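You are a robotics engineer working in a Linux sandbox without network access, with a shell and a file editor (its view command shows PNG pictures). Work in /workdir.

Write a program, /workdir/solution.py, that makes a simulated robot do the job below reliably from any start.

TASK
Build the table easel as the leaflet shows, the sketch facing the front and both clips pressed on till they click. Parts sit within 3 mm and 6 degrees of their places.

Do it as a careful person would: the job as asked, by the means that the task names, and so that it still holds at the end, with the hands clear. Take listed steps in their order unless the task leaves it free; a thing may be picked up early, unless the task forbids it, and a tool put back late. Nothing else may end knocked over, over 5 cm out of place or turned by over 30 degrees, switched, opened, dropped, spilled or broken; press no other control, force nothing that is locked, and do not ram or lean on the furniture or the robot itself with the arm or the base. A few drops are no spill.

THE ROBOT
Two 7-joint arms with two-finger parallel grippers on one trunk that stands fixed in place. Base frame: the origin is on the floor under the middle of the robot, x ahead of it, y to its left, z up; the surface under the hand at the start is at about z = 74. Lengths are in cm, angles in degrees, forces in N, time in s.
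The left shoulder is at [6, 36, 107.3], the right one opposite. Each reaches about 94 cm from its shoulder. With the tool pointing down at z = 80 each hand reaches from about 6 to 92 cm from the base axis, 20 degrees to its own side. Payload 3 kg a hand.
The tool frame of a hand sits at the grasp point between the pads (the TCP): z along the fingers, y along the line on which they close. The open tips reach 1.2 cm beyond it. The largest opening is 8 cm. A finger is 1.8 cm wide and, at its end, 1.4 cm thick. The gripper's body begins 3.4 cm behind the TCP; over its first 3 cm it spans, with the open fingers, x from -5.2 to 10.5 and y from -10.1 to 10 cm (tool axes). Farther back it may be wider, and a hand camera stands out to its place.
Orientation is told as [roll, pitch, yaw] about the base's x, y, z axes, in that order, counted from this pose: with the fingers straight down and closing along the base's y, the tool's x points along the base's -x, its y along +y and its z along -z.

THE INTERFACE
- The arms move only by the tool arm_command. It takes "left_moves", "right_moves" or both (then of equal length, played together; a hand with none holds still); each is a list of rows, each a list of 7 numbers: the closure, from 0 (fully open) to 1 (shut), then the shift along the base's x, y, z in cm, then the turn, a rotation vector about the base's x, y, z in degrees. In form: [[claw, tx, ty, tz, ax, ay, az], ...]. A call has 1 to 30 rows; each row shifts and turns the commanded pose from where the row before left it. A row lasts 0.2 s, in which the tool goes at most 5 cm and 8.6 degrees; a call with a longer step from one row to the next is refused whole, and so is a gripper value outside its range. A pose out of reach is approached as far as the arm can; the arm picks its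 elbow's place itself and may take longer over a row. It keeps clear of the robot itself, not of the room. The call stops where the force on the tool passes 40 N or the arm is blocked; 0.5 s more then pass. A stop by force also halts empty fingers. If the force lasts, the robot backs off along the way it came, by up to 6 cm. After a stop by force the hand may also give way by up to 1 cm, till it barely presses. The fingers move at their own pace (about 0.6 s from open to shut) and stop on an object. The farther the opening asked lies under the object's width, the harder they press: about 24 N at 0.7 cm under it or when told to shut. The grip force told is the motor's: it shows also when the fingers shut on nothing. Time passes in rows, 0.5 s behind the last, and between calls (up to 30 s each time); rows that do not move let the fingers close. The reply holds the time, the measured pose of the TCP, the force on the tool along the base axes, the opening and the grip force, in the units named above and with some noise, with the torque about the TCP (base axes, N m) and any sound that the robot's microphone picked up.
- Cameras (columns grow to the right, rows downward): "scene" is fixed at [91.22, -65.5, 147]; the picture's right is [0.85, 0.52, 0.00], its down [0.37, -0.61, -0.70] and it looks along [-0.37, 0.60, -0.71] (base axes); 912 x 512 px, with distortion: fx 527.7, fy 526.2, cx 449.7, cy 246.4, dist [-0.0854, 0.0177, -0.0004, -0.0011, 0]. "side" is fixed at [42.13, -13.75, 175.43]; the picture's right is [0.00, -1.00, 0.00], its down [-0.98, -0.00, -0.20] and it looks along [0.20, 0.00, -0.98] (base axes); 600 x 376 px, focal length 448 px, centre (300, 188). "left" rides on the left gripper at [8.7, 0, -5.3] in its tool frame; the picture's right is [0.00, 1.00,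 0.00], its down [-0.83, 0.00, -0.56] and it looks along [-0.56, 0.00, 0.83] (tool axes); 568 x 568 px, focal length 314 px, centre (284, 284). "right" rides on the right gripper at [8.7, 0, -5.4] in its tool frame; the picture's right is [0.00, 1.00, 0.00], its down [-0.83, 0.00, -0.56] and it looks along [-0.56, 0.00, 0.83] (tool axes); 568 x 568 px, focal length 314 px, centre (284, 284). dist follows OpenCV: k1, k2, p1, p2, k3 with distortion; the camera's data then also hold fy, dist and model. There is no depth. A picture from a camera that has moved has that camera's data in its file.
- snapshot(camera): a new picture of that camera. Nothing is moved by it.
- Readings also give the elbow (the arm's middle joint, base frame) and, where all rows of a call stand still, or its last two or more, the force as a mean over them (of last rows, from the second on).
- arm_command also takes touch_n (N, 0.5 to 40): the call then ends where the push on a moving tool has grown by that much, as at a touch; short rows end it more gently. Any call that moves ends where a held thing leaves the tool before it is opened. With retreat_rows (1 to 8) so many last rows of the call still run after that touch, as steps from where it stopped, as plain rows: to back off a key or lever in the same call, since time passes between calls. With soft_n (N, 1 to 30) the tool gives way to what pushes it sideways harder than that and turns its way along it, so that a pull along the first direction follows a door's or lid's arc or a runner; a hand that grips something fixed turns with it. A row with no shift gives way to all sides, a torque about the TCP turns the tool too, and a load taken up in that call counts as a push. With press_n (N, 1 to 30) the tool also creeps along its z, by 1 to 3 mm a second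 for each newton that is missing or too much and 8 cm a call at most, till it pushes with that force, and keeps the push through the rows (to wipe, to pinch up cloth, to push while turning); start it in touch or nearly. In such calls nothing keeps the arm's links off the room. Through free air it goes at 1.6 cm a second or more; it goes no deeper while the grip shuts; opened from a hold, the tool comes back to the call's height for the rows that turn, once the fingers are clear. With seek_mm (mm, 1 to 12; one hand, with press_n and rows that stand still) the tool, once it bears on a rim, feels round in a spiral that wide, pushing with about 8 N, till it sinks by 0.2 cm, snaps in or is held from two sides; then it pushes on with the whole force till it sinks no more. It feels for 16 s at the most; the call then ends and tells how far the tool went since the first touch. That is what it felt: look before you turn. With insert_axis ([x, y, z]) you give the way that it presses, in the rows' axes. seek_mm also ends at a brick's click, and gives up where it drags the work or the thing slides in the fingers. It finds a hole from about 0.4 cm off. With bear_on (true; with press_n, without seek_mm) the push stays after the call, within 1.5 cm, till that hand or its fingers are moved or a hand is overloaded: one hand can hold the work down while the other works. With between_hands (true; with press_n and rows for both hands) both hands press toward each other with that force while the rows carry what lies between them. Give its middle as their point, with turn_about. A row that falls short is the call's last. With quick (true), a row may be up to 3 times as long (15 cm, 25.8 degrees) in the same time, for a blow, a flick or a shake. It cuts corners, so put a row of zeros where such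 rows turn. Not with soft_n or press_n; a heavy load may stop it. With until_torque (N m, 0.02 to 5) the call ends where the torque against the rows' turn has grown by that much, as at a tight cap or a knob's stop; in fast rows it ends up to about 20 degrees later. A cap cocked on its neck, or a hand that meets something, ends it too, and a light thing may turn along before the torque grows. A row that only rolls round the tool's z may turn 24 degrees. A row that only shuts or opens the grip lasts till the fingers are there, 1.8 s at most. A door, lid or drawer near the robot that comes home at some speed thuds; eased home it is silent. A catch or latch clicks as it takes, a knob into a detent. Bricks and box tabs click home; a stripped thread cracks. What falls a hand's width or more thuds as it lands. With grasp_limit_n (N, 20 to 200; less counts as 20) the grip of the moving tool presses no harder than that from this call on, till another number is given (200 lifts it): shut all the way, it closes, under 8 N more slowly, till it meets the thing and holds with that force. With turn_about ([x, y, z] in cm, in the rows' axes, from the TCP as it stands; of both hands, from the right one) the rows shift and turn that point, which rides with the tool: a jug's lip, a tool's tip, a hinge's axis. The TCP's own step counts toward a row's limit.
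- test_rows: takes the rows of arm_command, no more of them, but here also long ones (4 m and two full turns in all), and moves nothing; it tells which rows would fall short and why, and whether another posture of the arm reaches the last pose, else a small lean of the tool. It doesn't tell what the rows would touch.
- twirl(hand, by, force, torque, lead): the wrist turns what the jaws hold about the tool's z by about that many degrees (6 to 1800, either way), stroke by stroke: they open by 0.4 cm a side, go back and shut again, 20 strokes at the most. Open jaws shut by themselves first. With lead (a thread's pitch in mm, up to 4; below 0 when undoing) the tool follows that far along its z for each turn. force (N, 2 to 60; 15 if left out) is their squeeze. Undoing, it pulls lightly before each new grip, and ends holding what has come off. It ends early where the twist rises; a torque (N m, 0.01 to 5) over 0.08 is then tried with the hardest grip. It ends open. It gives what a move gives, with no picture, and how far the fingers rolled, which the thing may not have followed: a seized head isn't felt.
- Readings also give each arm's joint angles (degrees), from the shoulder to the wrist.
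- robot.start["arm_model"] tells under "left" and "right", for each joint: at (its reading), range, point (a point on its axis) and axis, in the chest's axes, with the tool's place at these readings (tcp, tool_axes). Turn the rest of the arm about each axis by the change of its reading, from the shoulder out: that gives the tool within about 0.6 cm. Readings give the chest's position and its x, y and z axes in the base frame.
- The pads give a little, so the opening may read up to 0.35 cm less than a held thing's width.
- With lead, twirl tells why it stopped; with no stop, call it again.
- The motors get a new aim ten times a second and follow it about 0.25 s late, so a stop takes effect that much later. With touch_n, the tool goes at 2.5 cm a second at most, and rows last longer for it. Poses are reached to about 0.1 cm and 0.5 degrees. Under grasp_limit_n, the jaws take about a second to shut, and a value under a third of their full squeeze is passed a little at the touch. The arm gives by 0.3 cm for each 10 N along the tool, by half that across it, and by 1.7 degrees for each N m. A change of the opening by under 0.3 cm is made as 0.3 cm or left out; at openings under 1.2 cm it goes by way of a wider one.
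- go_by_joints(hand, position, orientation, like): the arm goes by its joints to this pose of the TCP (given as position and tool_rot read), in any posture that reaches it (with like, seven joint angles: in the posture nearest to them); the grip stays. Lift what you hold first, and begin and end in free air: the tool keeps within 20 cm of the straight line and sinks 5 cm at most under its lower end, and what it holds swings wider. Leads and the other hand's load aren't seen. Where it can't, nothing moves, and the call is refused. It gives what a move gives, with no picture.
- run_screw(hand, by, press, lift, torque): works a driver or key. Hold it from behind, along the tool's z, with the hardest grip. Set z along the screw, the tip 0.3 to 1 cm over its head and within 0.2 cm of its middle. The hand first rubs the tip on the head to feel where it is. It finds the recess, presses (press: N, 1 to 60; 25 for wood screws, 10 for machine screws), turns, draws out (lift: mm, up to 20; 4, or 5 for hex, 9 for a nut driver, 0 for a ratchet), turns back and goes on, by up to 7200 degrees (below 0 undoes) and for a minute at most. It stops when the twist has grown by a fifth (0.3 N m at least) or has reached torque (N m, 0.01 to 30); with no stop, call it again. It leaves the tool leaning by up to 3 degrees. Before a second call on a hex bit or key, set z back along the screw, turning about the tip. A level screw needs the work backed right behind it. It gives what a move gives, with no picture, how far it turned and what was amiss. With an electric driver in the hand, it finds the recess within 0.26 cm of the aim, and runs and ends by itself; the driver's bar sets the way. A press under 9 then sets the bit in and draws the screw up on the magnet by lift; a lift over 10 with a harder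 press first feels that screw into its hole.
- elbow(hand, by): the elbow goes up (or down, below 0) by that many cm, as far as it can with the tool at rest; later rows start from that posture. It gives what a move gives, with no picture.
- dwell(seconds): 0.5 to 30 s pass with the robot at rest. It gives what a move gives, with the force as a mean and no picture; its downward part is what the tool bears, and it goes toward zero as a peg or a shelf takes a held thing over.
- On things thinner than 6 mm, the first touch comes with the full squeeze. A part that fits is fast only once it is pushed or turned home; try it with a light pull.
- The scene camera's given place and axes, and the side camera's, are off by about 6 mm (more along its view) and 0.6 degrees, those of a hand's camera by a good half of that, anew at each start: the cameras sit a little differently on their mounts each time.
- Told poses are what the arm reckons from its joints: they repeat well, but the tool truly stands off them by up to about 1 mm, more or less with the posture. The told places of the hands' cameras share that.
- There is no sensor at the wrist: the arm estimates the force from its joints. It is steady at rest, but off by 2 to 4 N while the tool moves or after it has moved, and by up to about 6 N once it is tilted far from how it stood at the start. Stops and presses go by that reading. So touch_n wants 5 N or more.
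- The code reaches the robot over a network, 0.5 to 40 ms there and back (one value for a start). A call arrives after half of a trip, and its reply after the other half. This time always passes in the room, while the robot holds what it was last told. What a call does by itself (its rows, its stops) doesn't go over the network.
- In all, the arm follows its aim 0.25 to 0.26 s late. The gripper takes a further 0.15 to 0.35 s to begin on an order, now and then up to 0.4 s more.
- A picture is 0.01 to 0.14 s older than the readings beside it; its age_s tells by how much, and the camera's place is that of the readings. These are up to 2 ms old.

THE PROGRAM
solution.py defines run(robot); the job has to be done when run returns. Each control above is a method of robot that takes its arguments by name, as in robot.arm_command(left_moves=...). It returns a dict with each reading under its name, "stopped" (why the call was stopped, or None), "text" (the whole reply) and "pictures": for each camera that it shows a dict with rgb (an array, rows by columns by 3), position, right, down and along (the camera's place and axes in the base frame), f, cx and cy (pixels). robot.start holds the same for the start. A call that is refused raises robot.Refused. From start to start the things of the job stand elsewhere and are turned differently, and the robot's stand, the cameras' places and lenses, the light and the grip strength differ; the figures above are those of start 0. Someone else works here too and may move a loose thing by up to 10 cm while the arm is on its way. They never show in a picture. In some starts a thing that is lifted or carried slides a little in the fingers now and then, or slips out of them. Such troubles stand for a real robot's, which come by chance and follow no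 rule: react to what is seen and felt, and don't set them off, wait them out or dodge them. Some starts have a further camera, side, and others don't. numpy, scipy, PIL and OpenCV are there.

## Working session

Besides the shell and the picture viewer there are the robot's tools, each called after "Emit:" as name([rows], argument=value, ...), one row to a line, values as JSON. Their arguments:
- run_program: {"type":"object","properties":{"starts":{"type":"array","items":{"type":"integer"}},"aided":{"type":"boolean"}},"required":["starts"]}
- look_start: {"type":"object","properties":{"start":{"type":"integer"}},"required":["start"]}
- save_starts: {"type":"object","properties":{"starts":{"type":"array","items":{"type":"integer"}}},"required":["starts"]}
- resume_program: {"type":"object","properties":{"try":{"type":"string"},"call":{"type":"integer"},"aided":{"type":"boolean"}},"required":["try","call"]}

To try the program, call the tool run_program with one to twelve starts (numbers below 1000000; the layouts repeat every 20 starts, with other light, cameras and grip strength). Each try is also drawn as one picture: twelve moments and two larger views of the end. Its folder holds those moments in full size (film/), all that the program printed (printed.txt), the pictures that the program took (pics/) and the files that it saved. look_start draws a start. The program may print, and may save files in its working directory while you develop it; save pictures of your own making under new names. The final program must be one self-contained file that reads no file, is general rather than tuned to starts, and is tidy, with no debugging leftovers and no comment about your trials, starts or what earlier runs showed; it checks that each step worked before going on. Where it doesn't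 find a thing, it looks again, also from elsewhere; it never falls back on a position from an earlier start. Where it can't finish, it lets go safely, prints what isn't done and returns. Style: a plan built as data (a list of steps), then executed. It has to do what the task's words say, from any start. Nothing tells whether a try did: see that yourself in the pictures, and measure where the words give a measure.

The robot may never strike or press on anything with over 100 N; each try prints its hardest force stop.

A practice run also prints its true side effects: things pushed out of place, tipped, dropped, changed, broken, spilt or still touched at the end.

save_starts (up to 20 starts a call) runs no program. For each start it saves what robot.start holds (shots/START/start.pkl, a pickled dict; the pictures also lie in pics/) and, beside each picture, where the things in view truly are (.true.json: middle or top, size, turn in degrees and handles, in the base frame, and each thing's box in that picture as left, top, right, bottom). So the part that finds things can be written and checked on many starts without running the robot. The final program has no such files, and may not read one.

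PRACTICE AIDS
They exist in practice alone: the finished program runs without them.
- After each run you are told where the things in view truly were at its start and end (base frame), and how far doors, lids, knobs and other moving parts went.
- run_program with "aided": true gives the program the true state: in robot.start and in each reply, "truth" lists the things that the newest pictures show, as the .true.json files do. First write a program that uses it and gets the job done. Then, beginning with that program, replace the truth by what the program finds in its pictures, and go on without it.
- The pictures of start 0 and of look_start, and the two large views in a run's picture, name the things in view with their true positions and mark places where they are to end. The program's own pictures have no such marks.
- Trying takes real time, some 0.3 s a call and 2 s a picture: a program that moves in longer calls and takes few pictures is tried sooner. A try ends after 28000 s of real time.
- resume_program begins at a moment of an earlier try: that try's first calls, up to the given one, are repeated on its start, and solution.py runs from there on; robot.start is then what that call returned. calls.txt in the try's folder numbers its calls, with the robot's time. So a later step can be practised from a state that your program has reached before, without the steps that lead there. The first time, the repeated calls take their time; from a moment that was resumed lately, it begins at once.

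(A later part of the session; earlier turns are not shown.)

```bash
cd /workdir; cat src/j_work.py
```

```text
# ---------------------------------------------------------------------------- handling the parts

# Offsets along the easel's x and y that are tried in turn when a part bears on a rim, in steps of its play there.
NUDGES = np.array([(0, 0), (0, 0), (0.8, 0.8), (-0.8, -0.8), (0.8, -0.8), (-0.8, 0.8), (0, 0), (1.6, 0), (0, 1.6),
                   (-1.6, 0), (0, -1.6), (1.6, 1.6), (-1.6, -1.6), (1.6, -1.6), (-1.6, 1.6), (2.7, 2.7), (-2.7, -2.7)])
# How much higher one notch of a bar is held while the other one enters.
TILT = 0.7


class Builder(Bench):
    """Carries out the steps of the plan."""

    def __init__(self, robot):
        super().__init__(robot)
        self.in_work, self.dead_ends = None, 0

    def next_step(self):
        """Of two like parts, the one for the farther seat comes first, so that none is carried over the other."""
        peers = [step for step in self.undone() if step.number == self.undone()[0].number]
        parts = self.loose_parts(peers[0].kind)
        if not (parts and self.all_of(BASE)):
            return peers[0]
        return max(peers, key=lambda step: np.linalg.norm(self.seat(step)[:3, 3] - parts[0].middle()))

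    def loose_parts(self, kind):
        return [thing for thing in self.all_of(kind) if thing not in self.seated.values()]

    def advance(self, step):
        """Makes the next move of a step: brings its part to the seat, to the other hand or to the table."""
        self.in_work = next((thing for thing in self.things if thing.hand), None)
        self.dead_ends += 1
        thing, source, move = self.choose(step)
        self.in_work, self.dead_ends = thing, 0
        note("way", step.name, move.action, move.hand.name, move.grip.tool[:3, 3], move.grip.width, lean(move.site.tool(move.grip)),
             move.site.frame[:3, 3], move.onward and move.onward.tool[:3, 3])
        try:
            self.carry_out(move, thing, source, step)
        except Trouble:
            thing.setbacks.append(move._replace(site=None))
            raise

    def carry_out(self, move, thing, source, step):
        self.park(move.hand.partner)
        if move.action == "drag":
            return self.drag(move.hand, thing, move.grip, source, move.site)
        if move.action == "hoist":
            return self.hoist(move.hand, thing, move.grip, move.site)
        if thing.hand is None:
            self.take(move.hand, thing, move.grip, source)
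        if move.action == "hand over":
            self.hand_over(thing, move)
        elif move.action == "set down":
            self.set_down(thing, move)
        else:
            self.put_in(thing, move, step)

    def choose(self, step):
        """The part to use for a step, where it comes from, and its next move."""
        held = [thing for thing in self.things if thing.hand]
        if held and held[0].kind is not step.kind:
            return held[0], None, self.move_aside(held[0])
        parts = held or self.loose_parts(step.kind)
        if not parts:
            raise Trouble(f"the {step.kind.name} is not to be seen")
        seat, out, cases = self.seat(step), self.base.pose[:3, :3] @ step.out, []
        for thing in parts:
            room = self.room(thing)
            source = InHand(thing, room) if held else Site(
                thing.kind, thing.pose, room, taking=True, setbacks=thing.setbacks)
            seats = [Site(step.kind, seat @ twin, room, out, step.rims[0].height + 0.5) for twin in step.kind.twins]
            cases.append((thing, source, self.plans(thing, source, seats)))
        for results in zip(*(plans for _, _, plans in cases)):
            found = [(cost + np.linalg.norm(thing.middle() - seat[:3, 3]) / 12, thing, source, move)
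                     for (thing, source, _), moves in zip(cases, results) for cost, move in moves]
            if found:
                return min(found, key=lambda entry: entry[0])[1:]
        raise Trouble(f"no grip leads from where the {step.kind.name} is to its seat")

    def plans(self, thing, source, seats):
        """The first moves of ever more roundabout ways from a source to a seat."""
        hands, steady, spots_for = self.hands, thing.kind not in (SIDE, BOARD), functools.partial(self.spots, thing)
        if not thing.hand or failures(thing.setbacks, thing.hand, thing.grip) < 2:
            yield direct(hands, source, seats)
        if steady:
            yield by_way_of(hands, source, seats, np.eye(4), spots_for)
        yield from_hand_to_hand(hands, source, seats)
        yield from_hand_to_hand(hands, source, seats, and_back=True)
        for way in ways_up(thing.kind, 0) if steady else [np.eye(4)]:
            yield by_way_of(hands, source, seats, way, spots_for)
        if thing.hand:
            yield direct(hands, source, seats)
        yield self.into_the_open(thing, source)
        if not thing.hand:
            yield hoisted(hands, source) or dragged(hands, source, self.bare)
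            weak = Site(thing.kind, thing.pose, source.room, taking=True, hold=WEDGED)
            yield from_hand_to_hand(hands, weak, seats) or from_hand_to_hand(hands, weak, seats, and_back=True)

    def into_the_open(self, thing, source):
        """The move that brings a part to a free spot on the table, as nearly upright as its grip allows."""
        for ways in ([np.eye(4)], ways_up(thing.kind, 0), ways_up(thing.kind, -1)):
            found = [entry for way in ways for each in tipped(thing.kind, way)
                     for entry in setting_down(self.hands, source, each, functools.partial(self.spots, thing))]
            if found:
                return [min(found, key=lambda entry: entry[0])]
        return []

    def move_aside(self, thing):
        found = self.into_the_open(thing, InHand(thing, self.room(thing)))
        if not found:
            raise Trouble(f"there is no place to set the {thing.kind.name} down")
        return found[0][1]

    def finish(self):
        """Sets down what is still held and takes the hands clear."""
        for thing in [thing for thing in self.things if thing.hand]:
            hand = thing.hand
            with contextlib.suppress(Trouble):
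                self.set_down(thing, self.move_aside(thing))
            if thing.hand:
                with contextlib.suppress(Trouble):
                    hand.move(shifted(hand.tool, (TABLE - hand.tool[2, 3]) * Z), pace=0.5, touch_n=6)
                hand.open_to(thing.grip.width + 1.5)
                self.forget(thing)
                hand.move(hand.tool @ pose(-8 * Z), pace=1, touch_n=15)
        for hand in self.hands:
            with contextlib.suppress(Trouble):
                self.travel(hand, pose((44, 27 * hand.outward, 114), TOOL_DOWN))

    def recover(self, trouble):
        """Gets the hands free after a trouble and finds out how things stand."""
        thing, place = self.in_work, self.in_work and self.in_work.middle()
        for hand in self.hands:
            hand.stay(2)
            if self.held(hand) and not self.holds(hand):
                self.forget(self.held(hand))
                hand.move(shifted(hand.tool, 4 * Z), pace=1, touch_n=15)
        if not (thing in self.things and thing.hand):
            return self.review(place, thing)
        self.inspect_hold(thing)
        if isinstance(trouble, Mislaid) or len(thing.setbacks) % 2 == 0:
            self.review()

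    def post_watcher(self, thing, place, tool):
        """Brings the free hand to where it will see what the holding hand can't: how the part sits along the pads.

        Gives the hands that can watch the part when it is at this place and the holding hand at this pose.
        """
        hand, watcher = thing.hand, thing.hand.partner
        posture = hand.chain.solve([tool], [hand.posture])[0][0]
        room = self.with_arm(self.room(), hand).plus(arm_points(hand.chain, posture, tool, hand.gap))
        hiders = [(other.kind.solid, other.pose) for other in self.things if other is not thing]
        hiders += [(GRIPPER, tool), (fingers(round(hand.gap, 1)), tool)]
        for lookout in lookouts(watcher, room, hiders, apply(place, thing.kind.outline[::5]), tool[:3, 0]):
            with contextlib.suppress(Trouble):
                self.travel(watcher, lookout)
                watcher.open_to(WIDEST)
                note("watcher", apply(inverse(place), (lookout @ watcher.mount)[:3, 3]), lean(lookout))
                return [hand, watcher]
        return [hand]

    # ---- taking and letting go

    def holds(self, hand):
        return abs(hand.gap - self.held(hand).grip.width) < min(0.45, 0.7 * self.held(hand).grip.width)

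    def check_hold(self, hand):
        if not self.holds(hand):
            raise Trouble("the part has slipped out")

    def come_up(self, hand, thing, grip, site, freedom=at_rest):
        """Brings a hand before a part and measures the part from there; gives that pose and the one at the part."""
        approach = inverse(site.tool(grip)) @ site.empty_way(grip)[1][-1]
        hand.closure = 1 - site.gap(grip) / WIDEST
        self.travel(hand, site.tool(grip) @ approach)
        there = self.relocate(thing, hand.look(), freedom, wary=len(thing.setbacks) < 2)
        if not there or apart(thing.kind, thing.pose, site.frame) > 0.6:
            raise Trouble("the part is not where it was")
        goal = thing.pose @ grip.closing
        hand.move(goal @ approach, goal @ pose((0, 0, -3.5)), pace=3)
        return goal @ approach, goal

    def grasp(self, hand, thing, grip, site, freedom=at_rest):
        before, goal = self.come_up(hand, thing, grip, site, freedom)
        if not hand.move(goal, pace=0.5, touch_n=8, settle=1) and self.relocate(thing, hand.look(), freedom):
            hand.move(thing.pose @ grip.closing, settle=1)
            if grip.rock != FIRM:
                hand.open_to(grip.width + 0.1)
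            hand.open_to(0)
            note("gripped", hand.gap, hand.readings[hand.name + "_grip_force"], hand.force)
            if abs(hand.gap - grip.width) < (0.45 if grip.rock == WEDGED else 0.3):
                thing.frame, thing.hand, thing.grip = inverse(grip.tool), hand, grip
                return
            hand.open_to(site.gap(grip))
        hand.move(before, pace=1.5)
        raise Trouble("the fingers did not get round the part")

    def drag(self, hand, thing, press, source, site):
        """Slides a part over the table under the fingertips."""
        before, goal = self.come_up(hand, thing, press, source)
        hand.move(goal, pace=1)
        if hand.move(shifted(goal, -1.5 * Z), pace=0.15, touch_n=5):
            end = site.tool(press)
            hand.move(shifted(end, Z * (hand.tool - end)[2, 3]), pace=0.3, press_n=7, insert_axis=[0.0, 0.0, -1.0])
            thing.frame = settled(thing.kind, site.frame)
        hand.aim = hand.tool
        lifted = shifted(hand.tool, 0.5 * Z)
        hand.move(lifted, lifted @ inverse(goal) @ before, pace=1.5, settle=1)
        if not self.relocate(thing, hand.look(), wary=True):
            raise Trouble("the part did not follow the fingers")

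    def take(self, hand, thing, grip, site):
        self.grasp(hand, thing, grip, site)
        shift = hand.tool[:3, 3] - site.tool(grip)[:3, 3]
        lifts = [pose(tool[:3, 3] + shift, hand.tool[:3, :3]) for tool in site.loaded_way(grip)[1]]
        hand.move(lifts[0], pace=0.6)
        hand.move(*lifts[1:], pace=3)

    def hoist(self, hand, thing, grip, site):
        """Lifts the board by an ear. It swings down about it, as far as the friction of the pads allows."""
        self.take(hand, thing, grip, site)
        ear, tilt = (0, 0, 15.3), np.degrees(np.arctan2(-thing.pose[2, 1], thing.pose[2, 2]))
        thing.frame = thing.frame @ pose(ear, turn(X, tilt - np.clip(tilt, -33, 33))) @ inverse(pose(ear))
        thing.grip = grip._replace(tool=inverse(thing.frame))
        self.inspect_hold(thing)

    def inspect_hold(self, thing):
        self.measure_hold(thing, [hand.look() for hand in self.post_watcher(thing, thing.pose, thing.hand.tool)])

    def measure_hold(self, thing, views):
        self.check_hold(thing.hand)
        down = -thing.hand.tool[2, :3] * (1, 0, 1)
        starts = [np.r_[slide * down, 0, np.radians(tip), 0] for slide, tip in (
            (0, 0), (1.1, 0), (2.2, 0), (3.3, 0), (0, 12), (0, -12), (0, 24), (0, -24))]
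        return self.refit(thing, views, in_fingers(thing, 0.05, 0.5), *(in_fingers(thing, 0.5, 5, at) for at in starts))

    def let_go(self, hand, grip, site):
        back = inverse(site.tool(grip)) @ site.empty_way(grip)[1][-1]
        start = hand.aim
        hand.open_to(site.gap(grip))
        hand.move(start @ pose((0, 0, -2.5)), pace=0.8)
        hand.move(start @ back, pace=3, settle=1)

    def set_down(self, thing, move):
        hand, grip, site = move.hand, move.grip, move.site
        self.travel(hand, site.loaded_way(grip)[1][-1])
        self.measure_hold(thing, [hand.look()])
        goal = site.frame @ inverse(thing.frame)
        hand.move(shifted(goal, 1.2 * Z), pace=2)
        hand.move(shifted(goal, -0.2 * Z), pace=0.15, touch_n=6, settle=1)
        thing.hand, thing.frame = None, settled(thing.kind, site.frame)
        self.let_go(hand, grip, site)
        if not self.relocate(thing, hand.look()):
            raise Trouble("the part did not stay where it was set down")

    def hand_over(self, thing, move):
        giver, taker, grip, site = move.hand, move.hand.partner, move.grip, move.site
        self.travel(giver, site.tool(grip))
        self.measure_hold(thing, [giver.look()])
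        thing.pass_to(None)
        try:
            meeting = Site(thing.kind, thing.pose, self.with_arm(site.room.eased(), giver), taking=True)
            if meeting.cost(taker, move.onward, loaded=False) == np.inf:
                raise Trouble("the hands have no room to meet")
            self.grasp(taker, thing, move.onward, meeting, loose)
        except Trouble:
            thing.pass_to(giver)
            raise
        self.let_go(giver, grip, site)
        self.park(giver)

    # ---- putting in

    def put_in(self, thing, move, step):
        hand = thing.hand
        fitting = Fitting(self, thing, step, move)
        fitting.line_up()
        try:
            fitting.feed()
        except Trouble:
            if not (step.press and hand.clicked):
                if self.holds(hand):
                    fitting.draw_out()
                raise
        if step.press:
            self.pressed_on.add(step.name)
            with contextlib.suppress(Trouble):
                fitting.centre(next(other for other in PLAN if other.kind is BOARD))
        thing.pass_to(None)
        self.let_go(hand, fitting.grip, fitting.site)
        self.check_seat(thing, step, [watcher.look() for watcher in fitting.watchers])

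    def check_seat(self, thing, step, views):
        """Makes sure that a part has stayed in its seat after the fingers have left it."""
        self.measure_easel(views)
        seat = self.seat(step)
        support = self.refit(thing, views, in_seat(thing, seat), loose(thing, 0.4, 3))
        note("released", support, to_twist(inverse(seat) @ thing.pose @ nearest_twin(step.kind, thing.pose, seat)) * (1, 1, 1, 57.3, 57.3, 57.3))
        if support < 0.55 or not self.sits(thing, step):
            raise Trouble("the part is not in its seat")
        self.seated[step.name] = thing


class Fitting:
    """One part on its way into its seat, watched by the hand that holds it and, from the side, by the other."""

    def __init__(self, builder, thing, step, move):
        self.builder, self.thing, self.hand, self.step = builder, thing, thing.hand, step
        self.grip, self.site = move.grip, move.site
        self.twin = nearest_twin(step.kind, builder.seat(step), move.site.frame)
        self.watchers = [self.hand]
        self.seat = self.spread = None

    def measure(self, roughly=False):
        builder, views = self.builder, [watcher.look() for watcher in self.watchers]
        if not builder.measure_easel(views, roughly=roughly):
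            raise Mislaid("the easel is not where it was")
        builder.measure_hold(self.thing, views)
        builder.measure_easel(views, self.thing)
        self.seat = builder.seat(self.step)
        planned, actual = builder.bearings(self.step)
        along = apply(inverse(builder.base.pose @ self.step.seat), planned)[:, 0]
        self.spread = np.polyfit(along, apply(inverse(self.seat), actual)[:, 0] - along, 1)[0]
        note("at", self.heights(), self.miss(), 12 * self.spread)

    def miss(self):
        part = self.thing.pose @ inverse(self.twin)
        return np.array([apply(inverse(self.seat) @ part, (x, 0, 0))[:2] - (x * (1 + self.spread), 0) for x in self.step.notches])

    def heights(self, tool=None):
        """How far the part's notches, or its foot, stand above their places."""
        part = (self.hand.tool if tool is None else tool) @ self.thing.frame @ inverse(self.twin)
        feet = np.outer(self.step.notches, X)
        return (apply(part, feet) - apply(self.seat, feet)) @ self.site.out

    def tool_for(self, heights, notch=0.0, nudge=(0, 0)):
        """The tool's pose with the notches at these heights, and the one at x = `notch` just over its bearer."""
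        tilt = turn(Y, np.degrees((heights[0] - heights[-1]) / 12))
        aside = self.seat[:3, :2] @ np.add(nudge, (notch * self.spread, 0))
        part = shifted(self.seat @ self.step.entry @ pose(axes=tilt), np.mean(heights) * self.site.out + aside)
        return part @ self.twin @ inverse(self.thing.frame)

    def way_in(self):
        """The poses from the seat outward, planned anew. If that fails by a hair, the plan made before will do."""
        room = self.builder.room(self.thing).eased()
        site = Site(self.step.kind, self.seat @ self.twin, room, self.site.out, self.site.depth)
        grips_now = InHand(self.thing, room).grips
        grip = next((grip for grip in grips_now if site.cost(self.hand, grip) < np.inf), None)
        if grip:
            self.grip, self.site = grip, site
        elif np.greater(difference(site.tool(grips_now[0]), self.site.tool(self.grip)), (0.4, 3)).any():
            raise Trouble("there is no room for the hand at the seat")
        return self.site.loaded_way(self.grip)[1]

    def line_up(self):
        """Brings the part to just over its seat."""
        builder, hand = self.builder, self.hand
        self.seat = builder.seat(self.step)
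        above = [shifted(self.way_in()[-1], height * Z) for height in (3, 1.5, 0)]
        builder.travel(hand, above[hand.chain.solve(above, margin=3.0)[1].argmax()])
        self.measure(roughly=True)
        with contextlib.suppress(Trouble):
            self.way_in()
        at_rim = shifted(self.seat, self.step.rims[-1].height * self.site.out)
        self.watchers = builder.post_watcher(self.thing, at_rim, self.site.tool(self.grip))
        self.measure(roughly=True)
        way = self.way_in()
        hand.move(way[-1], pace=1.5)
        if hand.move(*reversed(way), pace=0.5, touch_n=10, settle=1):
            hand.move(way[-1], pace=0.5, touch_n=20)
            raise Mislaid("something is in the way")

    def feed(self):
        """Takes the part past the rims of its seat one by one, and then home."""
        step, tries = self.step, Counter()
        self.hand.clicked = False
        while not (step.press and self.hand.clicked):
            self.measure()
            ahead = [rim for rim in step.rims for height in self.heights() if height > rim.height - 0.15]
            if tries[0] and self.heights().max() < 0.15 and not step.press:
                break
            if tries[len(ahead)] == (len(NUDGES) if ahead else 4):
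                raise Trouble("the part does not go in")
            if ahead:
                self.pass_rim(ahead[0], NUDGES[tries[len(ahead)]] * ahead[0].play + (0, ahead[0].aside))
            else:
                self.push_home()
            tries[len(ahead)] += 1

    def pass_rim(self, rim, nudge):
        """Lowers the part a little way past a rim. A bar is tilted, so as to enter one notch at a time."""
        hand, notches = self.hand, np.array(self.step.notches)
        outside = self.heights() > rim.height - 0.15
        first = np.where(outside, self.heights(self.seat @ self.twin @ self.thing.grip.tool), np.inf).argmin()
        floor = max([other.height + 0.3 for other in self.step.rims if other.height < rim.height], default=0)
        roof = min([other.height - 0.3 for other in self.step.rims if other.height > rim.height], default=np.inf)

        def tool_at(over):
            height = rim.height + over
            heights = np.where(outside, min(height + TILT, roof), np.clip(height - TILT, floor, rim.height - 0.3))
            heights[first] = height
            return self.tool_for(heights, notches[first], nudge)

        note("rim", rim.height, first, nudge)
        if self.heights()[first] < rim.height + 0.4:
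            hand.move(tool_at(0.6), pace=0.3, touch_n=15)
        for over in (0.5, 0.2, -0.35):
            touched = hand.creep(tool_at(over))
            if touched:
                break
        note("down", over, touched, self.heights(), self.miss(), hand.force)

    def push_home(self):
        """Takes the part right down. A rail or the ledge brings the sides upright on the way."""
        hand, level = self.hand, np.ones(len(self.step.notches))
        sway = -self.off_centre(self.step) * (len(level) > 1), 0
        if not hand.creep(self.tool_for(0.25 * level, nudge=sway)):
            hand.creep(self.tool_for(-0.25 * level, nudge=sway), touch_n=9)
        note("home", 0, self.heights(), self.miss(), hand.force, sway)
        for force in self.step.press:
            if not hand.clicked and self.heights().max() < 0.28:
                hand.stay(12, press_n=force, insert_axis=[float(v) for v in -self.site.out])
                note("pressed", force, hand.clicked, self.heights(), self.miss(), hand.force)
        if self.step.press and not hand.clicked:
            hand.move(self.tool_for((self.step.rims[-1].height + 0.6) * level), pace=0.3)

    def off_centre(self, step):
        """How far a step's part, or else its seat, stands to the right of its place in the plan."""
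        there = self.builder.seated[step.name].pose if step.name in self.builder.seated else self.seat
        return (inverse(self.builder.base.pose @ step.seat) @ there)[0, 3]

    def centre(self, step):
        """Pressing can push the board aside: slides it back to the middle by the clip that is now fast on it."""
        self.hand.stay(2)
        self.hand.aim = self.hand.tool
        for _ in range(5):
            self.measure()
            note("centre", self.off_centre(step), self.off_centre(self.step))
            if abs(self.off_centre(step)) < 0.05:
                return
            self.hand.creep(shifted(self.hand.tool, -1.4 * self.off_centre(step) * self.seat[:3, 0]))

    def draw_out(self):
        """Takes the part out of its seat again, held level so that it lifts nothing with it."""
        level = np.ones(len(self.step.notches))
        for height in (self.heights().max(), self.step.rims[0].height + 1.5):
            self.hand.move(self.tool_for(height * level), pace=0.2, touch_n=15)
```

```bash
cd /workdir; cat src/k_plan.py src/b_parts.py; sed -n 1501p tmp/final_try.py; cat dev/devrun.py
```

```text
# ---------------------------------------------------------------------------- the plan

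# number: that of the leaflet's step; seat: the part's pose in the base's frame; notches: where along its length
# it bears; out: the way in which it comes out of its seat; entry: how it is held off its seat while it goes in;
# press: the forces that are tried in turn till it clicks.
Step = namedtuple("Step", "number name kind seat rims notches out entry press", defaults=[(0,), Z, np.eye(4), ()])
# A height over the seat at which the part can catch, its play there along x and y, and how far back it is held.
Rim = namedtuple("Rim", "height play aside", defaults=[0.0])

LEAN = turn(X, -18.6)
BOARD_SEAT = pose((-2.5, -2.66, 5.4), LEAN) @ pose((0, -0.3, 0))
SOCKET_RIMS = [Rim(1.2, (0.06, 0.06))]
# A rail first catches the loose sides' prongs in its notches, and only then drops into theirs.
RAIL_RIMS = [Rim(2.8, (0.06, 0), aside=0.25), Rim(1.4, (0.02, 0.05))]
CLIP_RIMS = [Rim(1.48, (0.03, 0.07)), Rim(0.5, (0.13, 0))]
PLAN = [
    Step(2, "left side", SIDE, pose((-8.5, 0, 0.8)), SOCKET_RIMS),
    Step(2, "right side", SIDE, pose((3.5, 0, 0.8)), SOCKET_RIMS),
    Step(3, "low rail", RAIL, pose((-2.5, 4.8, 2.6)), RAIL_RIMS, (-6, 6)),
    Step(4, "top rail", RAIL, pose((-2.5, 2.2, 13.0)), RAIL_RIMS, (-6, 6)),
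    Step(5, "ledge", LEDGE, pose((-2.5, -3.95, 3.8)), [Rim(0.6, (0.08, 0.08))], (-6, 6)),
    Step(6, "board", BOARD, BOARD_SEAT, [Rim(0.7, (0, 0.1))], entry=pose((0, -0.04, 0), turn(X, 0.7))),
    Step(7, "left clip", CLIP, BOARD_SEAT @ pose((-5.5, 0, 13.52)), CLIP_RIMS, out=LEAN @ Z, press=(18, 30)),
    Step(7, "right clip", CLIP, BOARD_SEAT @ pose((5.5, 0, 13.52)), CLIP_RIMS, out=LEAN @ Z, press=(18, 30)),
    Step(8, "cup", CUP, pose((9.2, 3.0, 0.8)), SOCKET_RIMS),
]
MOST_MOVES, MOST_DEAD_ENDS = 14, 4


def note(*a):
    pass


def run(robot):
    builder, moves = Builder(robot), Counter()

    def attempt(work, *arguments):
        try:
            work(*arguments)
        except Trouble as trouble:
            print(f"Looking again, because {trouble}.")
            note("TROUBLE", trouble)
            with contextlib.suppress(Trouble):
                builder.recover(trouble)

    attempt(builder.survey)
    while builder.undone() and moves[builder.undone()[0].name] < MOST_MOVES and builder.dead_ends < MOST_DEAD_ENDS:
        moves[builder.undone()[0].name] += 1
        attempt(builder.advance, builder.next_step())
        if not builder.undone():
            attempt(builder.review)
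    builder.finish()
    left = ", ".join(step.name for step in builder.undone())
    print(f"Not done: {left}." if left else "The easel is built.")


# ---------------------------------------------------------------------------- the kit

class Kind:
    """A sort of part. Its origin is under its middle; x runs to the easel's right, y to its back."""

    def __init__(self, name, colour, blocks, symmetry=1, sheet=None, rounding=0.04):
        self.name, self.colour, self.solid, self.rounding = name, colour, Solid(blocks), rounding
        self.edges, self.juts = self.solid.creases()
        self.skin, self.skin_normals = self.solid.skin(0.5)
        self.papered = np.zeros(len(self.skin), bool)
        if sheet is not None:
            self.edges = np.vstack([self.edges, sheet[[(0, 1), (1, 5), (5, 4), (4, 0)]]])
            self.juts = np.vstack([self.juts, np.zeros((4, 3))])
            self.papered = Solid([sheet]).distance(self.skin) < 0
        self.outline = self.solid.outline(0.5)
        self.twins = [pose(axes=turn(Z, 360 * i / symmetry)) for i in range(symmetry)]

    def inset(self, edges, normals):
        """How far from the sharp edges the rounded ones appear, along these normals to the lines of sight."""
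        jut = np.sqrt(2) * (self.juts[edges] * normals).sum(1)
        return self.rounding * np.where(np.abs(jut) > 1, np.sign(jut) - jut, -0.3 * jut)


THICK = around(0, 0.9)
BASE = Kind("base", "red wood", carved(around(0, 24), around(0, 15), 2.0, [
    (around(-8.5, 1.0), around(0, 12.1), 0.8),
    (around(3.5, 1.0), around(0, 12.1), 0.8),
    (around(9.2, 3.7), around(3.0, 3.7), 0.8)]), rounding=0.1)
SIDE = Kind("side", "pale wood", [
    block(THICK, (-6, -5.5), (0, 4.3)),
    block(THICK, (-5.5, 3.6), (0, 3.6)),
    taper(THICK, (-2.35, 3.6), (3.6, 13.6), top_y=(0.4, 3.6)),
    taper(THICK, (0.4, 1.7), (13.6, 15), top_y=(0.785, 1.7)),
    block(THICK, (2.7, 3.6), (13.6, 15)),
    block(THICK, (3.6, 4.3), (0, 4.6)),
    block(THICK, (4.3, 5.3), (0, 3.2)),
    block(THICK, (5.3, 6), (0, 4.6))])
RAIL = Kind("rail", "pale wood", flipped(carved(around(0, 16), THICK, 2.8, [
    (around(x, 1.02), THICK, 1.4) for x in (-6, 6)]), 2.8), symmetry=2)
LEDGE = Kind("ledge", "red wood", flipped(carved(around(0, 19), around(0, 2.9), 1.6, [
    (around(x, 1.06), around(0, 2.9), 1.0) for x in (-6, 6)]), 1.6)
    + [b + (0, 0, 1.6) for b in carved(around(0, 19), (-1.45, 0.55), 0.7, [
        (around(0, 18.05), (-1.1, 0.2), 0.0)])])
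BOARD = Kind("board", "brown wood", carved(around(0, 19), around(0, 0.6), 15.5, [
    (around(x, 3.2), around(0, 0.6), 15.0) for x in (-5.5, 5.5)]),
    sheet=block(around(0, 17.1), (-0.33, -0.29), (1.5, 14.45)), rounding=0.02)
CLIP = Kind("clip", "red", flipped(carved(around(0, 3), around(0, 1.3), 2.6, [
    (around(0, 3), around(0, 0.7), 1.2)]), 2.6), symmetry=2, rounding=0.12)
CUP = Kind("cup", "blue", carved(around(0, 3.6), around(0, 3.6), 6.0, [
    (around(0, 3.1), around(0, 3.1), 0.3)]), symmetry=4)
RACK = Kind("rack", "dark wood", carved(around(0, 17), around(0, 25), 1.8, [
    *((around(x, 1.04), around(5, 12.2), 0.6) for x in (-4, 4)),
    *((around(0, 16.2), around(y, 1.04), 0.8) for y in (-5, -10))]))
HOLDER = Kind("holder", "dark wood", carved(around(0, 20), around(0, 12), 2.0, [
    (around(0, 19.2), around(4, 0.74), 0.5)]) + [block(around(0, 14), around(-3.2, 0.6), (2, 4))])

# What the stands are made to hold, and where.
STORED = {
    RACK: [(SIDE, pose((x, 5, 0.6))) for x in (-4, 4)] + [(RAIL, pose((0, y, 0.8))) for y in (-5, -10)],
    HOLDER: [(BOARD, pose((0, 4, 0.5)))] + [(CLIP, pose((x, -3.2, 2.6))) for x in (-4, 4)],
}
    likely = sorted((cost, i) for i, cost in enumerate(costs) if giving.rock != HINGED or frames[i][2, 2] > HANGING)[:40]
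import sys,time,traceback,pickle,glob; sys.path.insert(0,'/workdir/dev')
import easel, numpy as np
from spy import Spy
def fmt(a):
    if isinstance(a,np.ndarray): return '['+' '.join(fmt(x) for x in a)+']'
    if isinstance(a,(float,np.floating)):
        s=f'{a:.2f}'.rstrip('0').rstrip('.'); return '0' if s in('-0','') else s
    if isinstance(a,(tuple,list)): return '('+' '.join(fmt(x) for x in a)+')'
    return str(a)
KINDS={k.name:k for k in easel.KIT}
class P(pickle.Pickler):
    def persistent_id(s,o):
        if isinstance(o,easel.Kind): return o.name
        if isinstance(o,Spy): return 'robot'
        if isinstance(o,easel.View): return 'none'
class U(pickle.Unpickler):
    def persistent_load(s,p): return s.robot if p=='robot' else None if p=='none' else KINDS[p]
def load_state(path,robot=None):
    u=U(open(path,'rb')); u.robot=robot; n,b=u.load()
    b.hands[0].partner,b.hands[1].partner=b.hands[::-1]
    for h in b.hands: h.clicked=False
    b.__dict__.setdefault('pressed_on',set()); b.__dict__.setdefault('dead_ends',0); b.__dict__.setdefault('last_places',{}); b.__dict__.setdefault('last_built',[])
    for t in b.things: t.__dict__.setdefault('setbacks',[])
    return n,b
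class Done(BaseException): pass
NAMES={'easel side':'side','cross rail':'rail','pencil ledge':'ledge','drawing board':'board','board clip':'clip','stump cup':'cup'}
def true_end(robot,note):
    things={}
    for p in robot.log[-8:]:
        t=p['truth']
        if not t: continue
        for x in (t['things'] if isinstance(t,dict) else t): things[x['name'],tuple(np.round(x['centre'],0))]=x
    if not things: return
    base=[x for x in things.values() if x['name']=='easel base'][0]
    B=robot.builder.base.pose
    T=easel.pose(np.array(base['centre'])-[0,0,1],B[:3,:3]); out=[]
    for step in easel.PLAN:
        want=easel.apply(step.seat,step.kind.solid.middle)
        c=[easel.apply(easel.inverse(T),x['centre'])-want for x in things.values() if NAMES.get(x['name'])==step.kind.name]
        if c: out+=[step.name[:2]+step.kind.name[0],min(c,key=np.linalg.norm)]
    note('TRUE',*out)
def run(robot,f=None,state=None,until=None,most=999,fallen=False,scene=None):
    if state and ',' in state:
        def gap(path):
            r=load_state('/workdir/'+path.replace('/workdir/',''))[1].hands[0].readings
            return np.abs(np.subtract(r['left_position'],robot.start['left_position'])).sum()+abs(r['t']-robot.start['t'])
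        state='/workdir/'+min(state.split(','),key=gap).replace('/workdir/','')
    robot=Spy(robot); log=open('log.txt','w'); t0=time.time()
    easel.print=lambda *a:(note('PRINT',*a),a[0].startswith('Look') or print(*a))
    def note(*a):
        log.write(f'{robot.n} {robot.last["t"]:.0f}s '+' '.join(fmt(x) for x in a)+'\n'); log.flush()
    easel.note=note
    do=easel.Builder.advance; count=[]
    def logged(self,step,*a):
        self.hands[0].readings.pop('pictures',None)
        count.append(1)
        if step.name==until or len(count)>most: raise Done
        note('====',step.name); P(open(f'state_{robot.n}.pkl','wb')).dump((robot.n,self)); robot.builder=self
        return do(self,step,*a)
    easel.Builder.advance=logged
    if state:
        robot.n,b=load_state(state,robot)
        robot.last.update(b.hands[0].readings)
        for t in b.things: t.frame=easel.rigid(t.frame)
        def init(self,r): self.__dict__.update(b.__dict__)
        easel.Builder.__init__=init
        survey=easel.Builder.survey; first=[1]
        easel.Builder.survey=lambda self,*a:(first.pop() if first else survey(self,*a))
        if fallen:  # resumed just after a slip that happened in the earlier try
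            t,_,m=b.choose(b.next_step()); t.hand,t.grip,t.frame=m.hand,m.grip,easel.inverse(m.grip.tool); b.in_work=t
            b.hands[0].readings.update(robot.start); robot.last.update(robot.start); robot.n=fallen
            for h in b.hands: h.aim=h.tool; h.closure=1.0 if h is m.hand else 1-h.gap/8
            def again(self): raise easel.Trouble('resumed')
            easel.Builder.survey=again
        if scene:
            import scen
            def setup(self):
                robot.builder=self; getattr(scen,scene[0])(self,*scene[1:])
            easel.Builder.survey=setup
    try: (f or easel.run)(robot)
    except Done: pass
    except Exception: note(traceback.format_exc()); print(traceback.format_exc()[-300:])
    finally:
        try: true_end(robot,note)
        except Exception as e: note('no truth',e)
        note('real',time.time()-t0); robot.save()
```

```bash
cd /workdir; cat src/i_bench.py
```

```text
# ---------------------------------------------------------------------------- the bench

KIT = {BASE: 1, RACK: 1, HOLDER: 1, SIDE: 2, BOARD: 1, CLIP: 2, LEDGE: 1, RAIL: 2, CUP: 1}
# Camera places for the left hand, with pitch and yaw; the right hand's are their mirror images.
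LOOKOUTS = [((40, 26, 119), 24, 0), ((60, 24, 119), 24, 0), ((56, 32, 115), 12, -85), ((54, 14, 115), 15, 65)]
MORE_LOOKOUTS = [((34, 18, 116), 34, -35), ((70, 17, 118), 8, 0), ((48, 42, 117), 22, -45)]
CONFIRMED, CERTAIN = 0.5, 0.62
ABOUT_TURN = pose(axes=turn(Z, 180))


class Bench:
    """The table, what is known of the things on it, and the two hands that look at them."""

    def __init__(self, robot):
        readings = dict(robot.start)
        self.hands = [Hand(robot, name, readings) for name in ("left", "right")]
        self.hands[0].partner, self.hands[1].partner = reversed(self.hands)
        self.things, self.seated, self.pressed_on = [], {}, set()
        self.last_places, self.last_built = {}, []
        self.backdrop, self.wall, self.bare = np.zeros((0, 3)), np.inf, np.zeros((0, 2))

    def all_of(self, kind):
        return [thing for thing in self.things if thing.kind is kind]

    @property
    def base(self):
        if not self.all_of(BASE):
            raise Trouble("the base is not to be seen")
        return self.all_of(BASE)[0]

    def held(self, hand):
        return next((thing for thing in self.things if thing.hand is hand), None)

    # ---- moving about

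    def room(self, *without):
        clouds = [apply(t.pose, t.kind.outline) for t in self.things if t not in without]
        return Room(np.vstack([self.backdrop, *clouds]), self.wall)

    def with_arm(self, room, hand):
        return room.plus(arm_points(hand.chain, hand.posture, hand.tool, hand.gap))

    def travel(self, hand, goal):
        thing = self.held(hand)
        room = self.with_arm(self.room(thing), hand.partner)
        gap = hand.gap if thing else max(hand.gap, WIDEST * (1 - hand.closure))
        load = thing and (thing.kind.solid, thing.frame)
        route = next(filter(hand.can_follow, room.routes(hand, goal, gap, load)), None)
        if route is None:
            raise Trouble(f"there is no clear way for the {hand.name} hand")
        hand.move(*route, settle=1)
        if difference(hand.tool, goal)[0] > 1:
            raise Trouble(f"the {hand.name} hand fell short")

    def park(self, hand, insist=True):
        """Takes a hand out to its side, and the other one first if that is in its way."""
        goal = pose((36, 56 * hand.outward, 113), TOOL_DOWN)
        try:
            if difference(hand.tool, goal)[0] > 3:
                self.travel(hand, goal)
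        except Trouble:
            if not insist:
                raise
            self.park(hand.partner, insist=False)
            self.travel(hand, goal)

    # ---- looking

    def survey(self):
        """Looks the table over from above, adjusts the cameras and finds everything."""
        for hand in self.hands:
            hand.move(shifted(hand.tool, Z * (113 - hand.tool[2, 3])))
        views = self.look_round(LOOKOUTS)
        for hand in self.hands:
            hand.table_shade = table_shade([view for view in views if view.hand is hand])
        hints = self.take_stock(views, self.hands)
        self.backdrop, self.wall, self.bare = Chart(views, self.things).backdrop()
        self.search(views, hints, self.hands)
        unknowns = {thing: at_rest(thing, 0.15, 1) for thing in self.things}
        unknowns.update({hand: mount_error(hand, 0.2, 0.2) for hand in self.hands})
        unknowns.update({view: Unknown(np.eye(4), 0.04, 0.05) for view in views})
        Fit(views, unknowns, self.things).refine(((6, 2.5), (4, 1.5), (4, 1.2))).commit()
        self.sort_out()

    def review(self, place=None, doubted=None):
        """Looks the table over again, closely at one place, and brings what is known of it up to date."""
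        views = self.look_at(place) if place is not None else []
        for hand in self.hands:
            self.park(hand)
        views += self.look_round(LOOKOUTS)
        if doubted in self.things:
            self.reconsider(doubted, views)
        self.take_stock(views)
        if self.all_of(BASE) and not self.measure_easel(views, roughly=True):
            self.last_built = [(step.kind, step.seat) for step in PLAN if step.name in self.seated]
            self.forget(self.base, *self.seated.values())
            self.take_stock(views)
        for thing in sorted(self.things, key=lambda thing: list(KIT).index(thing.kind)):
            if thing.hand is None:
                share, count = Fit(views, {thing: at_rest(thing, 0.05, 0.5)}, self.things).refine().support()[thing]
                if share < 0.6 and count > 20:
                    note("doubt", thing.kind.name, share, count)
                    self.reconsider(thing, views)
        self.search(views, self.take_stock(views))
        self.sort_out()
        for step in PLAN:  # dev
            if step.name in self.seated:  # dev
                thing, seat = self.seated[step.name], self.base.pose @ step.seat  # dev
                note("  seated", step.name, to_twist(inverse(seat) @ thing.pose @ nearest_twin(step.kind, thing.pose, seat)) * (1, 1, 1, 57.3, 57.3, 57.3))
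        if not any(map(self.held, self.hands)):
            self.bare = Chart(views, self.things).backdrop()[2]

    def reconsider(self, thing, views):
        """Keeps a thing's pose, unless another one explains the pictures clearly better or none does.

        Little can be seen of a part that is built in, so it takes more to believe that it has left its seat.
        """
        present = Fit(views, {thing: at_rest(thing, 0.05, 0.5)}, self.things).refine().quality(thing)
        self.things.remove(thing)
        quality, fit = self.find(thing.kind, views, [thing.pose])
        note("reconsider", thing.kind.name, present, quality)
        margin, least = (0.25, CERTAIN) if thing in self.seated.values() else (0.12, CONFIRMED)
        if quality > max(present + margin, least):
            thing.frame = fit.commit().things[0].frame
            note("moved", thing.middle(), thing.pose[2, :3])
        elif present < 0.3:
            return self.forget(thing)
        self.things.append(thing)

    def forget(self, *things):
        self.last_places.update({thing.kind: thing.middle() for thing in things})
        self.things = [thing for thing in self.things if thing not in things]
        self.seated = {name: thing for name, thing in self.seated.items() if thing not in things}

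    def sort_out(self):
        """Works out which parts are in their seats. Of a clip, only its click tells."""
        self.seated = {}
        for step in PLAN if self.all_of(BASE) else ():
            for thing in self.all_of(step.kind):
                there = thing.hand is None and apart(step.kind, thing.pose, self.seat(step)) < 1.5
                if there and (step.name in self.pressed_on if step.press else self.sits(thing, step)):
                    self.seated[step.name] = thing

    def undone(self):
        return [step for step in PLAN if step.name not in {*self.seated, *self.pressed_on}]

    def sits(self, thing, step):
        """Whether a part is right down in its seat. It may lean there, as the rails will set a side upright."""
        seat = self.seat(step)
        miss = inverse(seat) @ thing.pose @ nearest_twin(step.kind, thing.pose, seat)
        feet = apply(miss, np.outer(step.notches, X)) - np.outer(step.notches, X)
        return (np.abs(feet + 0.15 * Z) < (0.3, 0.5, 0.35)).all() and difference(miss, np.eye(4))[1] < 5.5

    def look_round(self, lookouts):
        views, free = [], [hand for hand in self.hands if not self.held(hand)]
        for (x, y, z), pitch, yaw in lookouts:
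            for hand in free:
                hand.move(hand.tool_for_camera((x, y * hand.outward, z), pitch, yaw * hand.outward))
            views += [hand.look() for hand in free]
        return views

    def look_at(self, place):
        """Close pictures of one place, from as many sides as a free hand can get to."""
        views = []
        for hand in sorted(self.hands, key=lambda hand: -hand.outward * place[1]):
            if not self.held(hand) and len(views) < 2:
                self.park(hand.partner)
                for pitch, yaw in ((30, 0), (5, -70), (0, 0), (5, 70)):
                    along = (turn(Z, yaw) @ turn(Y, pitch) @ TOOL_DOWN @ hand.mount[:3, :3])[:, 2]
                    camera = (*place[:2], TABLE + 2) - 36 * along
                    with contextlib.suppress(Trouble):
                        self.travel(hand, hand.tool_for_camera(camera, pitch, yaw))
                        views.append(hand.look())
                self.park(hand)
        return views

    def missing(self):
        return [kind for kind, count in KIT.items() for _ in range(count - len(self.all_of(kind)))]

    def search(self, views, hints, hands=()):
        """Takes more pictures while something is missing: from elsewhere, and of what looked most like it."""
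        for close in (True, False, True):
            if self.missing() and (hints or not close):
                for hand in self.hands:
                    self.park(hand)
                views += sum(map(self.look_at, hints[:2]), []) if close else self.look_round(MORE_LOOKOUTS)
                hints = self.take_stock(views, hands)

    def take_stock(self, views, hands=()):
        """Looks in these pictures for all that is missing; gives the places where something is in doubt.

        A base that is found again brings along what was built on it.
        """
        hints = []
        for kind in (kind for kind in self.missing() if kind in self.missing()):
            quality, fit = self.find(kind, views, hands=hands if kind is BASE else ())
            if quality > CONFIRMED:
                self.things += fit.commit().things[:None if kind is BASE else 1]
                note("found", kind.name, quality, self.things[-1].middle(), self.things[-1].pose[2, :3])
            elif fit:
                hints.append(fit.things[0].middle())
        return hints

    def find(self, kind, views, former=(), hands=()):
        """The quality and the fit of the best pose for one more thing of this kind."""
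        load = [(rider, seat) for rider, seat in STORED.get(kind, ()) if rider is not RAIL and not self.seated]
        load += self.last_built if kind is BASE else []
        best = 0.0, None
        for guesses, askew in self.guesses(kind, views, former):
            found = recognise(kind, guesses, views, self.things, load, hands, askew)
            best = found if found[0] > best[0] else best
            note("seeking", kind.name, len(guesses), askew, best[0])
            if best[0] > CERTAIN or (best[0] > CONFIRMED and kind not in PINCHES):
                break
        return best

    def guesses(self, kind, views, former):
        """Lists of poses to try, and whether askew: the part's usual places, the table, on and against things."""
        seats = [stand.pose @ seat for stand in self.things for stored, seat in STORED.get(stand.kind, ())
                 if stored is kind]
        seats += [seat @ ABOUT_TURN for seat in seats if len(kind.twins) == 1]
        seats += [self.base.pose @ step.seat for step in PLAN if step.kind is kind and self.all_of(BASE)]
        seats = [seat for seat in seats if not crowded(Thing(kind, seat), self.all_of(kind), 0.3)]
        yield [*former, *seats], False
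        chart, ways = Chart(views, self.things), resting(kind)
        lying = chart.guesses(kind, ways[1:], [TABLE], 6) if kind in PINCHES else []
        yield chart.guesses(kind, ways[:1], [TABLE], 8) + lying, False
        if kind in PINCHES:
            yield [*former, *seats], True
            place = apply(former[0], kind.solid.middle) if former else self.last_places.get(kind)
            yield [] if place is None else chart.tumbled(kind, place, 4), True
            yield chart.guesses(kind, ways, [TABLE + 1.1, TABLE + 2.0], 8), True

    def relocate(self, thing, view, freedom=at_rest, wary=False):
        """Corrects a part's pose from a close picture; tells whether it is still there."""
        fit = Fit([view], {thing: freedom(thing, 0.5, 3)}, self.things)
        share, count = fit.search(pixels_for(1.5, thing, [view])).refine().support(wary)[thing]
        note("relocate", thing.kind.name, fit.colouring(thing), share, count, fit.twists()[:3], np.degrees(fit.twists()[3:]))
        there = share * count / (count + 4) > (0.55 if wary else 0.42) and fit.colouring(thing) > 0.3
        if there:
            fit.commit()
        return there

    def refit(self, thing, views, slight, *large):
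        """Adjusts a part's pose slightly, or by much if that explains the pictures clearly better.

        Gives the share of its edges that the pictures then confirm.
        """
        best = Fit(views, {thing: slight}, self.things).refine()
        share, count = best.support(inner=0.3)[thing]
        for unknown in large:
            fit = Fit(views, {thing: unknown}, self.things).search(36).refine()
            support = fit.support(inner=0.3)[thing]
            if support[0] > share + 0.04 + 2 / (count + 1) and unknown.plausible():
                note("refit", thing.kind.name, share, support, fit.twists()[:3], np.degrees(fit.twists()[3:]))
                best, (share, count) = fit, support
            if share > 0.82:
                break
        best.commit()
        return share

    def measure_easel(self, views, held=None, roughly=False):
        """Corrects the poses of the base, the parts on it and a part in a hand; tells whether the easel is there.

        All pictures but the first may be a little out, as the two arms don't reckon quite alike.
        """
        base, riders = self.base, dict.fromkeys(self.seated.values(), self.base)
        if roughly:
            Fit(views, {base: at_rest(base, 0.5, 1.6)}, self.things, riders).search(20).commit()
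        unknowns = {self.seated[step.name]: in_seat(self.seated[step.name], base.pose @ step.seat)
                    for step in PLAN if step.name in self.seated}
        unknowns.update({view: Unknown(view.hand.mount, 0.08, 0.12) for view in views[1:]})
        unknowns.update({base: at_rest(base, 0.12, 0.4)} | ({held: in_fingers(held, 0.1, 1)} if held else {}))
        fit = Fit(views, unknowns, self.things, riders).refine(((9, 3.5), (5, 2), (4, 1.2)))
        support = fit.support(wary=False)
        note("measure", *(f"{t.kind.name[:2]} {support[t][0]:.2f}/{support[t][1]}" for t in support),
             *(unknowns[v].twist[:3] for v in views[1:2]))
        shares, counts = np.transpose([support[thing] for thing in support if thing is not held])
        fit.commit()
        return shares @ counts > CONFIRMED * counts.sum()

    def bearings(self, step):
        """The points at which a part touches others in its seat: as planned, and as those parts truly stand."""
        points, planned, actual = apply(self.base.pose @ step.seat, step.kind.outline), [], []
        earlier = itertools.takewhile(lambda other: other is not step, PLAN)
        bearers = [(self.base.pose @ done.seat, self.seated[done.name]) for done in earlier if done.name in self.seated]
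        for place, bearer in [(self.base.pose, self.base), *bearers]:
            planned.append(points[bearer.kind.solid.distance(apply(inverse(place), points)) < 0.3])
            stands = bearer.pose @ nearest_twin(bearer.kind, bearer.pose, place)
            actual.append(apply(stands @ inverse(place), planned[-1]))
        return np.vstack(planned), np.vstack(actual)

    def seat(self, step):
        """Where a part has to go: its place in the plan, moved as the parts that bear it are."""
        planned, actual = self.bearings(step)
        if not len(planned):
            return self.base.pose @ step.seat
        spin = Rotation.align_vectors(actual - actual.mean(0), planned - planned.mean(0))[0].as_matrix()
        return pose(actual.mean(0), spin) @ pose(-planned.mean(0)) @ self.base.pose @ step.seat

    def spots(self, thing, way):
        """Sites on the bare table, the most open ones first, at which a part could be set down this way up."""
        room, bare, solid = self.room(thing), cKDTree(self.bare), thing.kind.solid
        tall = cKDTree(room.points[room.points[:, 2] > TABLE + 3, :2])
        middles = sorted(self.bare[::23],
                         key=lambda at: 0.15 * np.linalg.norm(at - (55, 0)) - min(tall.query(at)[0], 18))
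        extent = np.vstack([block(*zip(solid.low - 1.5, solid.high + 1.5)), thing.kind.skin[::9]])
        chosen, spots = [], []
        for middle in middles:
            if len(spots) < 200 and all(np.linalg.norm(middle - other) > 6 for other in chosen):
                frames = [pose((*middle, TABLE), turn(Z, yaw)) @ way for yaw in np.arange(0, 360, 22.5)]
                frames = [frame for frame in frames if bare.query(apply(frame, extent)[:, :2])[0].max() < CELL
                          and room.clearance(solid, shifted(frame, Z)) > 0.99]
                chosen += [middle] * bool(frames)
                spots += frames
        return [Site(thing.kind, spot, room, depth=0.5) for spot in spots]
```

```bash
cd /workdir; ls runs | tail -8; grep -n "top rail" runs/042_start79/log.txt | head; awk '/==== top rail/{c++} c==1' runs/042_start79/log.txt | grep -v measure | cut -c1-170 | head -70
```

```text
042_start75
042_start76
042_start77
042_start78
042_start79
043_start78
044_start78
045_start78
124:153 203s ==== top rail
125:153 203s way top rail put in left [0 0 2.6] 0.9 0.08 [49.01 1.67 86.99] None
242:305 356s ==== top rail
243:305 356s way top rail put in left [0.21 0.02 2.44] 0.9 20.08 [48.93 1.47 86.96] None
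448:594 733s   seated top rail [0.02 0 0.01 0.36 -0.09 -0.08]
153 203s ==== top rail
153 203s way top rail put in left [0 0 2.6] 0.9 0.08 [49.01 1.67 86.99] None
158 214s relocate rail 1 1 221 [-0.02 -0.09 0.03] [-0.88 -0.05 0.01]
161 218s relocate rail 0.99 0.96 113 [0.03 0 -0.01] [0.1 -0.01 0.06]
163 220s gripped 0.85 26.3 [1.7 -1.6 1.1]
168 225s at [8.16 8.12] [[0.03 0.01] [0.03 0.02]] 0.01
171 236s watcher [12.6 22.17 10.62] 60.05
173 236s at [8.22 8.24] [[0.03 -0.02] [0.02 -0.01]] 0.01
177 239s at [3.71 3.74] [[0.01 0] [0 0.02]] 0.01
177 239s rim 2.8 0 [0 0.25]
180 244s down -0.35 False [2.48 3.17] [[-0.01 0.22] [-0.04 0.22]] [0 -0.4 -0.9]
182 244s at [2.46 3.15] [[0.04 0.23] [-0.01 0.22]] 0.02
182 244s rim 2.8 1 [0 0.25]
186 249s down -0.35 False [1.74 2.43] [[0.06 0.23] [0.01 0.24]] [0.3 -0.6 0.6]
188 249s at [1.75 2.44] [[0.06 0.23] [0 0.27]] 0.04
188 249s rim 1.4 0 [0 0]
192 254s down -0.35 False [1.03 1.73] [[0 -0.01] [-0.06 0.01]] [0.1 -3 0.3]
194 254s at [1.03 1.69] [[-0.05 0] [-0.09 0.01]] 0.03
194 254s rim 1.4 1 [0 0]
198 259s down -0.35 False [0.53 1.31] [[0.13 0.06] [0.08 -0.01]] [0.4 0.4 5.5]
200 259s at [0.43 1.46] [[0.06 0.02] [0.08 -0.07]] -0.06
200 259s rim 1.4 1 [0 0]
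204 265s down -0.35 False [0.53 1.31] [[-0.02 0.07] [0.02 0]] [1.4 -0.2 6.1]
206 265s at [0.37 1.46] [[0.07 0.03] [0.05 0.09]] -0.03
206 265s rim 1.4 1 [0.02 0.04]
210 270s down -0.35 False [0.57 1.31] [[0.03 0.08] [0.03 0.03]] [-1.8 0.7 2.5]
212 270s at [0.38 1.45] [[0 0.03] [0.03 -0.02]] -0.08
212 270s rim 1.4 1 [-0.02 -0.04]
216 276s down -0.35 False [0.55 1.3] [[-0.05 0.02] [0.01 0.02]] [1.3 -0.8 4]
218 276s at [0.46 1.45] [[0.04 0.03] [0.01 0.05]] -0.01
218 276s rim 1.4 1 [0.02 -0.04]
222 281s down -0.35 False [0.52 1.33] [[0.06 0.03] [0.05 -0.02]] [1.6 -1.9 6.3]
224 281s at [0.4 1.47] [[0.03 0.02] [0.13 -0.05]] -0.15
224 281s rim 1.4 1 [-0.02 0.04]
228 286s down -0.35 False [0.53 1.3] [[-0.09 0.03] [0.03 0.02]] [-0.5 0 5.9]
230 286s at [0.38 1.47] [[0.04 0.03] [0.05 -0.01]] -0.05
230 286s rim 1.4 1 [0 0]
234 292s down -0.35 False [0.52 1.31] [[0.01 -0.02] [0.04 -0.02]] [0.1 -1 4.5]
236 292s at [0.42 1.48] [[0.05 0.02] [0.1 0]] -0.1
236 292s rim 1.4 1 [0.03 0]
240 298s down -0.35 False [0.58 1.34] [[0.01 0.02] [0.09 0.02]] [0.8 -1.7 4.3]
242 298s at [0.44 1.49] [[0.05 0.03] [0.13 0]] -0.13
242 298s rim 1.4 1 [0 0.08]
246 303s down -0.35 True [0.7 1.42] [[-0.1 0.02] [0.01 0.06]] [0.7 0.5 1]
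248 303s at [0.63 1.48] [[0.06 0.02] [0.06 0.01]] -0.04
248 303s rim 1.4 1 [-0.03 0]
252 308s down -0.35 True [0.56 1.34] [[0.03 0.02] [0.04 0.02]] [-0.4 -2.1 0.7]
254 308s at [0.45 1.49] [[0.06 0.03] [0.02 0.11]] -0.01
254 308s rim 1.4 1 [0 -0.08]
258 313s down -0.35 False [0.52 1.32] [[0.05 -0.03] [0.04 -0.05]] [0.3 -0.8 5.5]
260 313s at [0.4 1.48] [[0.06 0.03] [0.11 0.01]] -0.1
260 313s rim 1.4 1 [0.03 0.08]
264 319s down -0.35 True [0.53 1.35] [[0.04 0.06] [0.11 0.06]] [0.5 -2.5 1.1]
266 319s at [0.35 1.49] [[0.06 0.04] [0.11 0.02]] -0.1
266 319s rim 1.4 1 [-0.03 -0.08]
270 324s down -0.35 False [0.54 1.37] [[0 -0.05] [0.07 -0.07]] [-0.5 0.4 5.3]
272 324s at [0.51 1.48] [[0.06 0] [0.09 -0.04]] -0.08
272 324s rim 1.4 1 [0.03 -0.08]
276 330s down -0.35 True [0.54 1.39] [[0.07 -0.05] [0.11 -0.07]] [0.7 -0.8 0.7]
278 330s at [0.41 1.5] [[0.04 0.03] [0.25 -0.03]] -0.26
278 330s rim 1.4 1 [-0.03 0.08]
282 335s down -0.35 False [0.56 1.35] [[-0.19 0.1] [0.05 0.1]] [0.9 -0.6 6.6]
284 335s at [0.47 1.47] [[0.07 0.05] [0.03 0.09]] 0
284 335s rim 1.4 1 [0.05 0.14]
288 340s down -0.35 True [0.73 1.48] [[0.21 0.17] [0.19 0.12]] [0.4 -0.1 -0.1]
290 340s at [0.65 1.47] [[0.07 0.05] [0.03 0.1]] 0.02
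290 340s rim 1.4 1 [-0.05 -0.14]
294 346s down -0.35 False [0.53 1.31] [[0.09 -0.09] [0.04 -0.11]] [0.5 -0.1 6.1]
296 346s at [0.46 1.48] [[0.06 0.03] [0.2 -0.06]] -0.18
298 351s PRINT Looking again, because the part does not go in.
```

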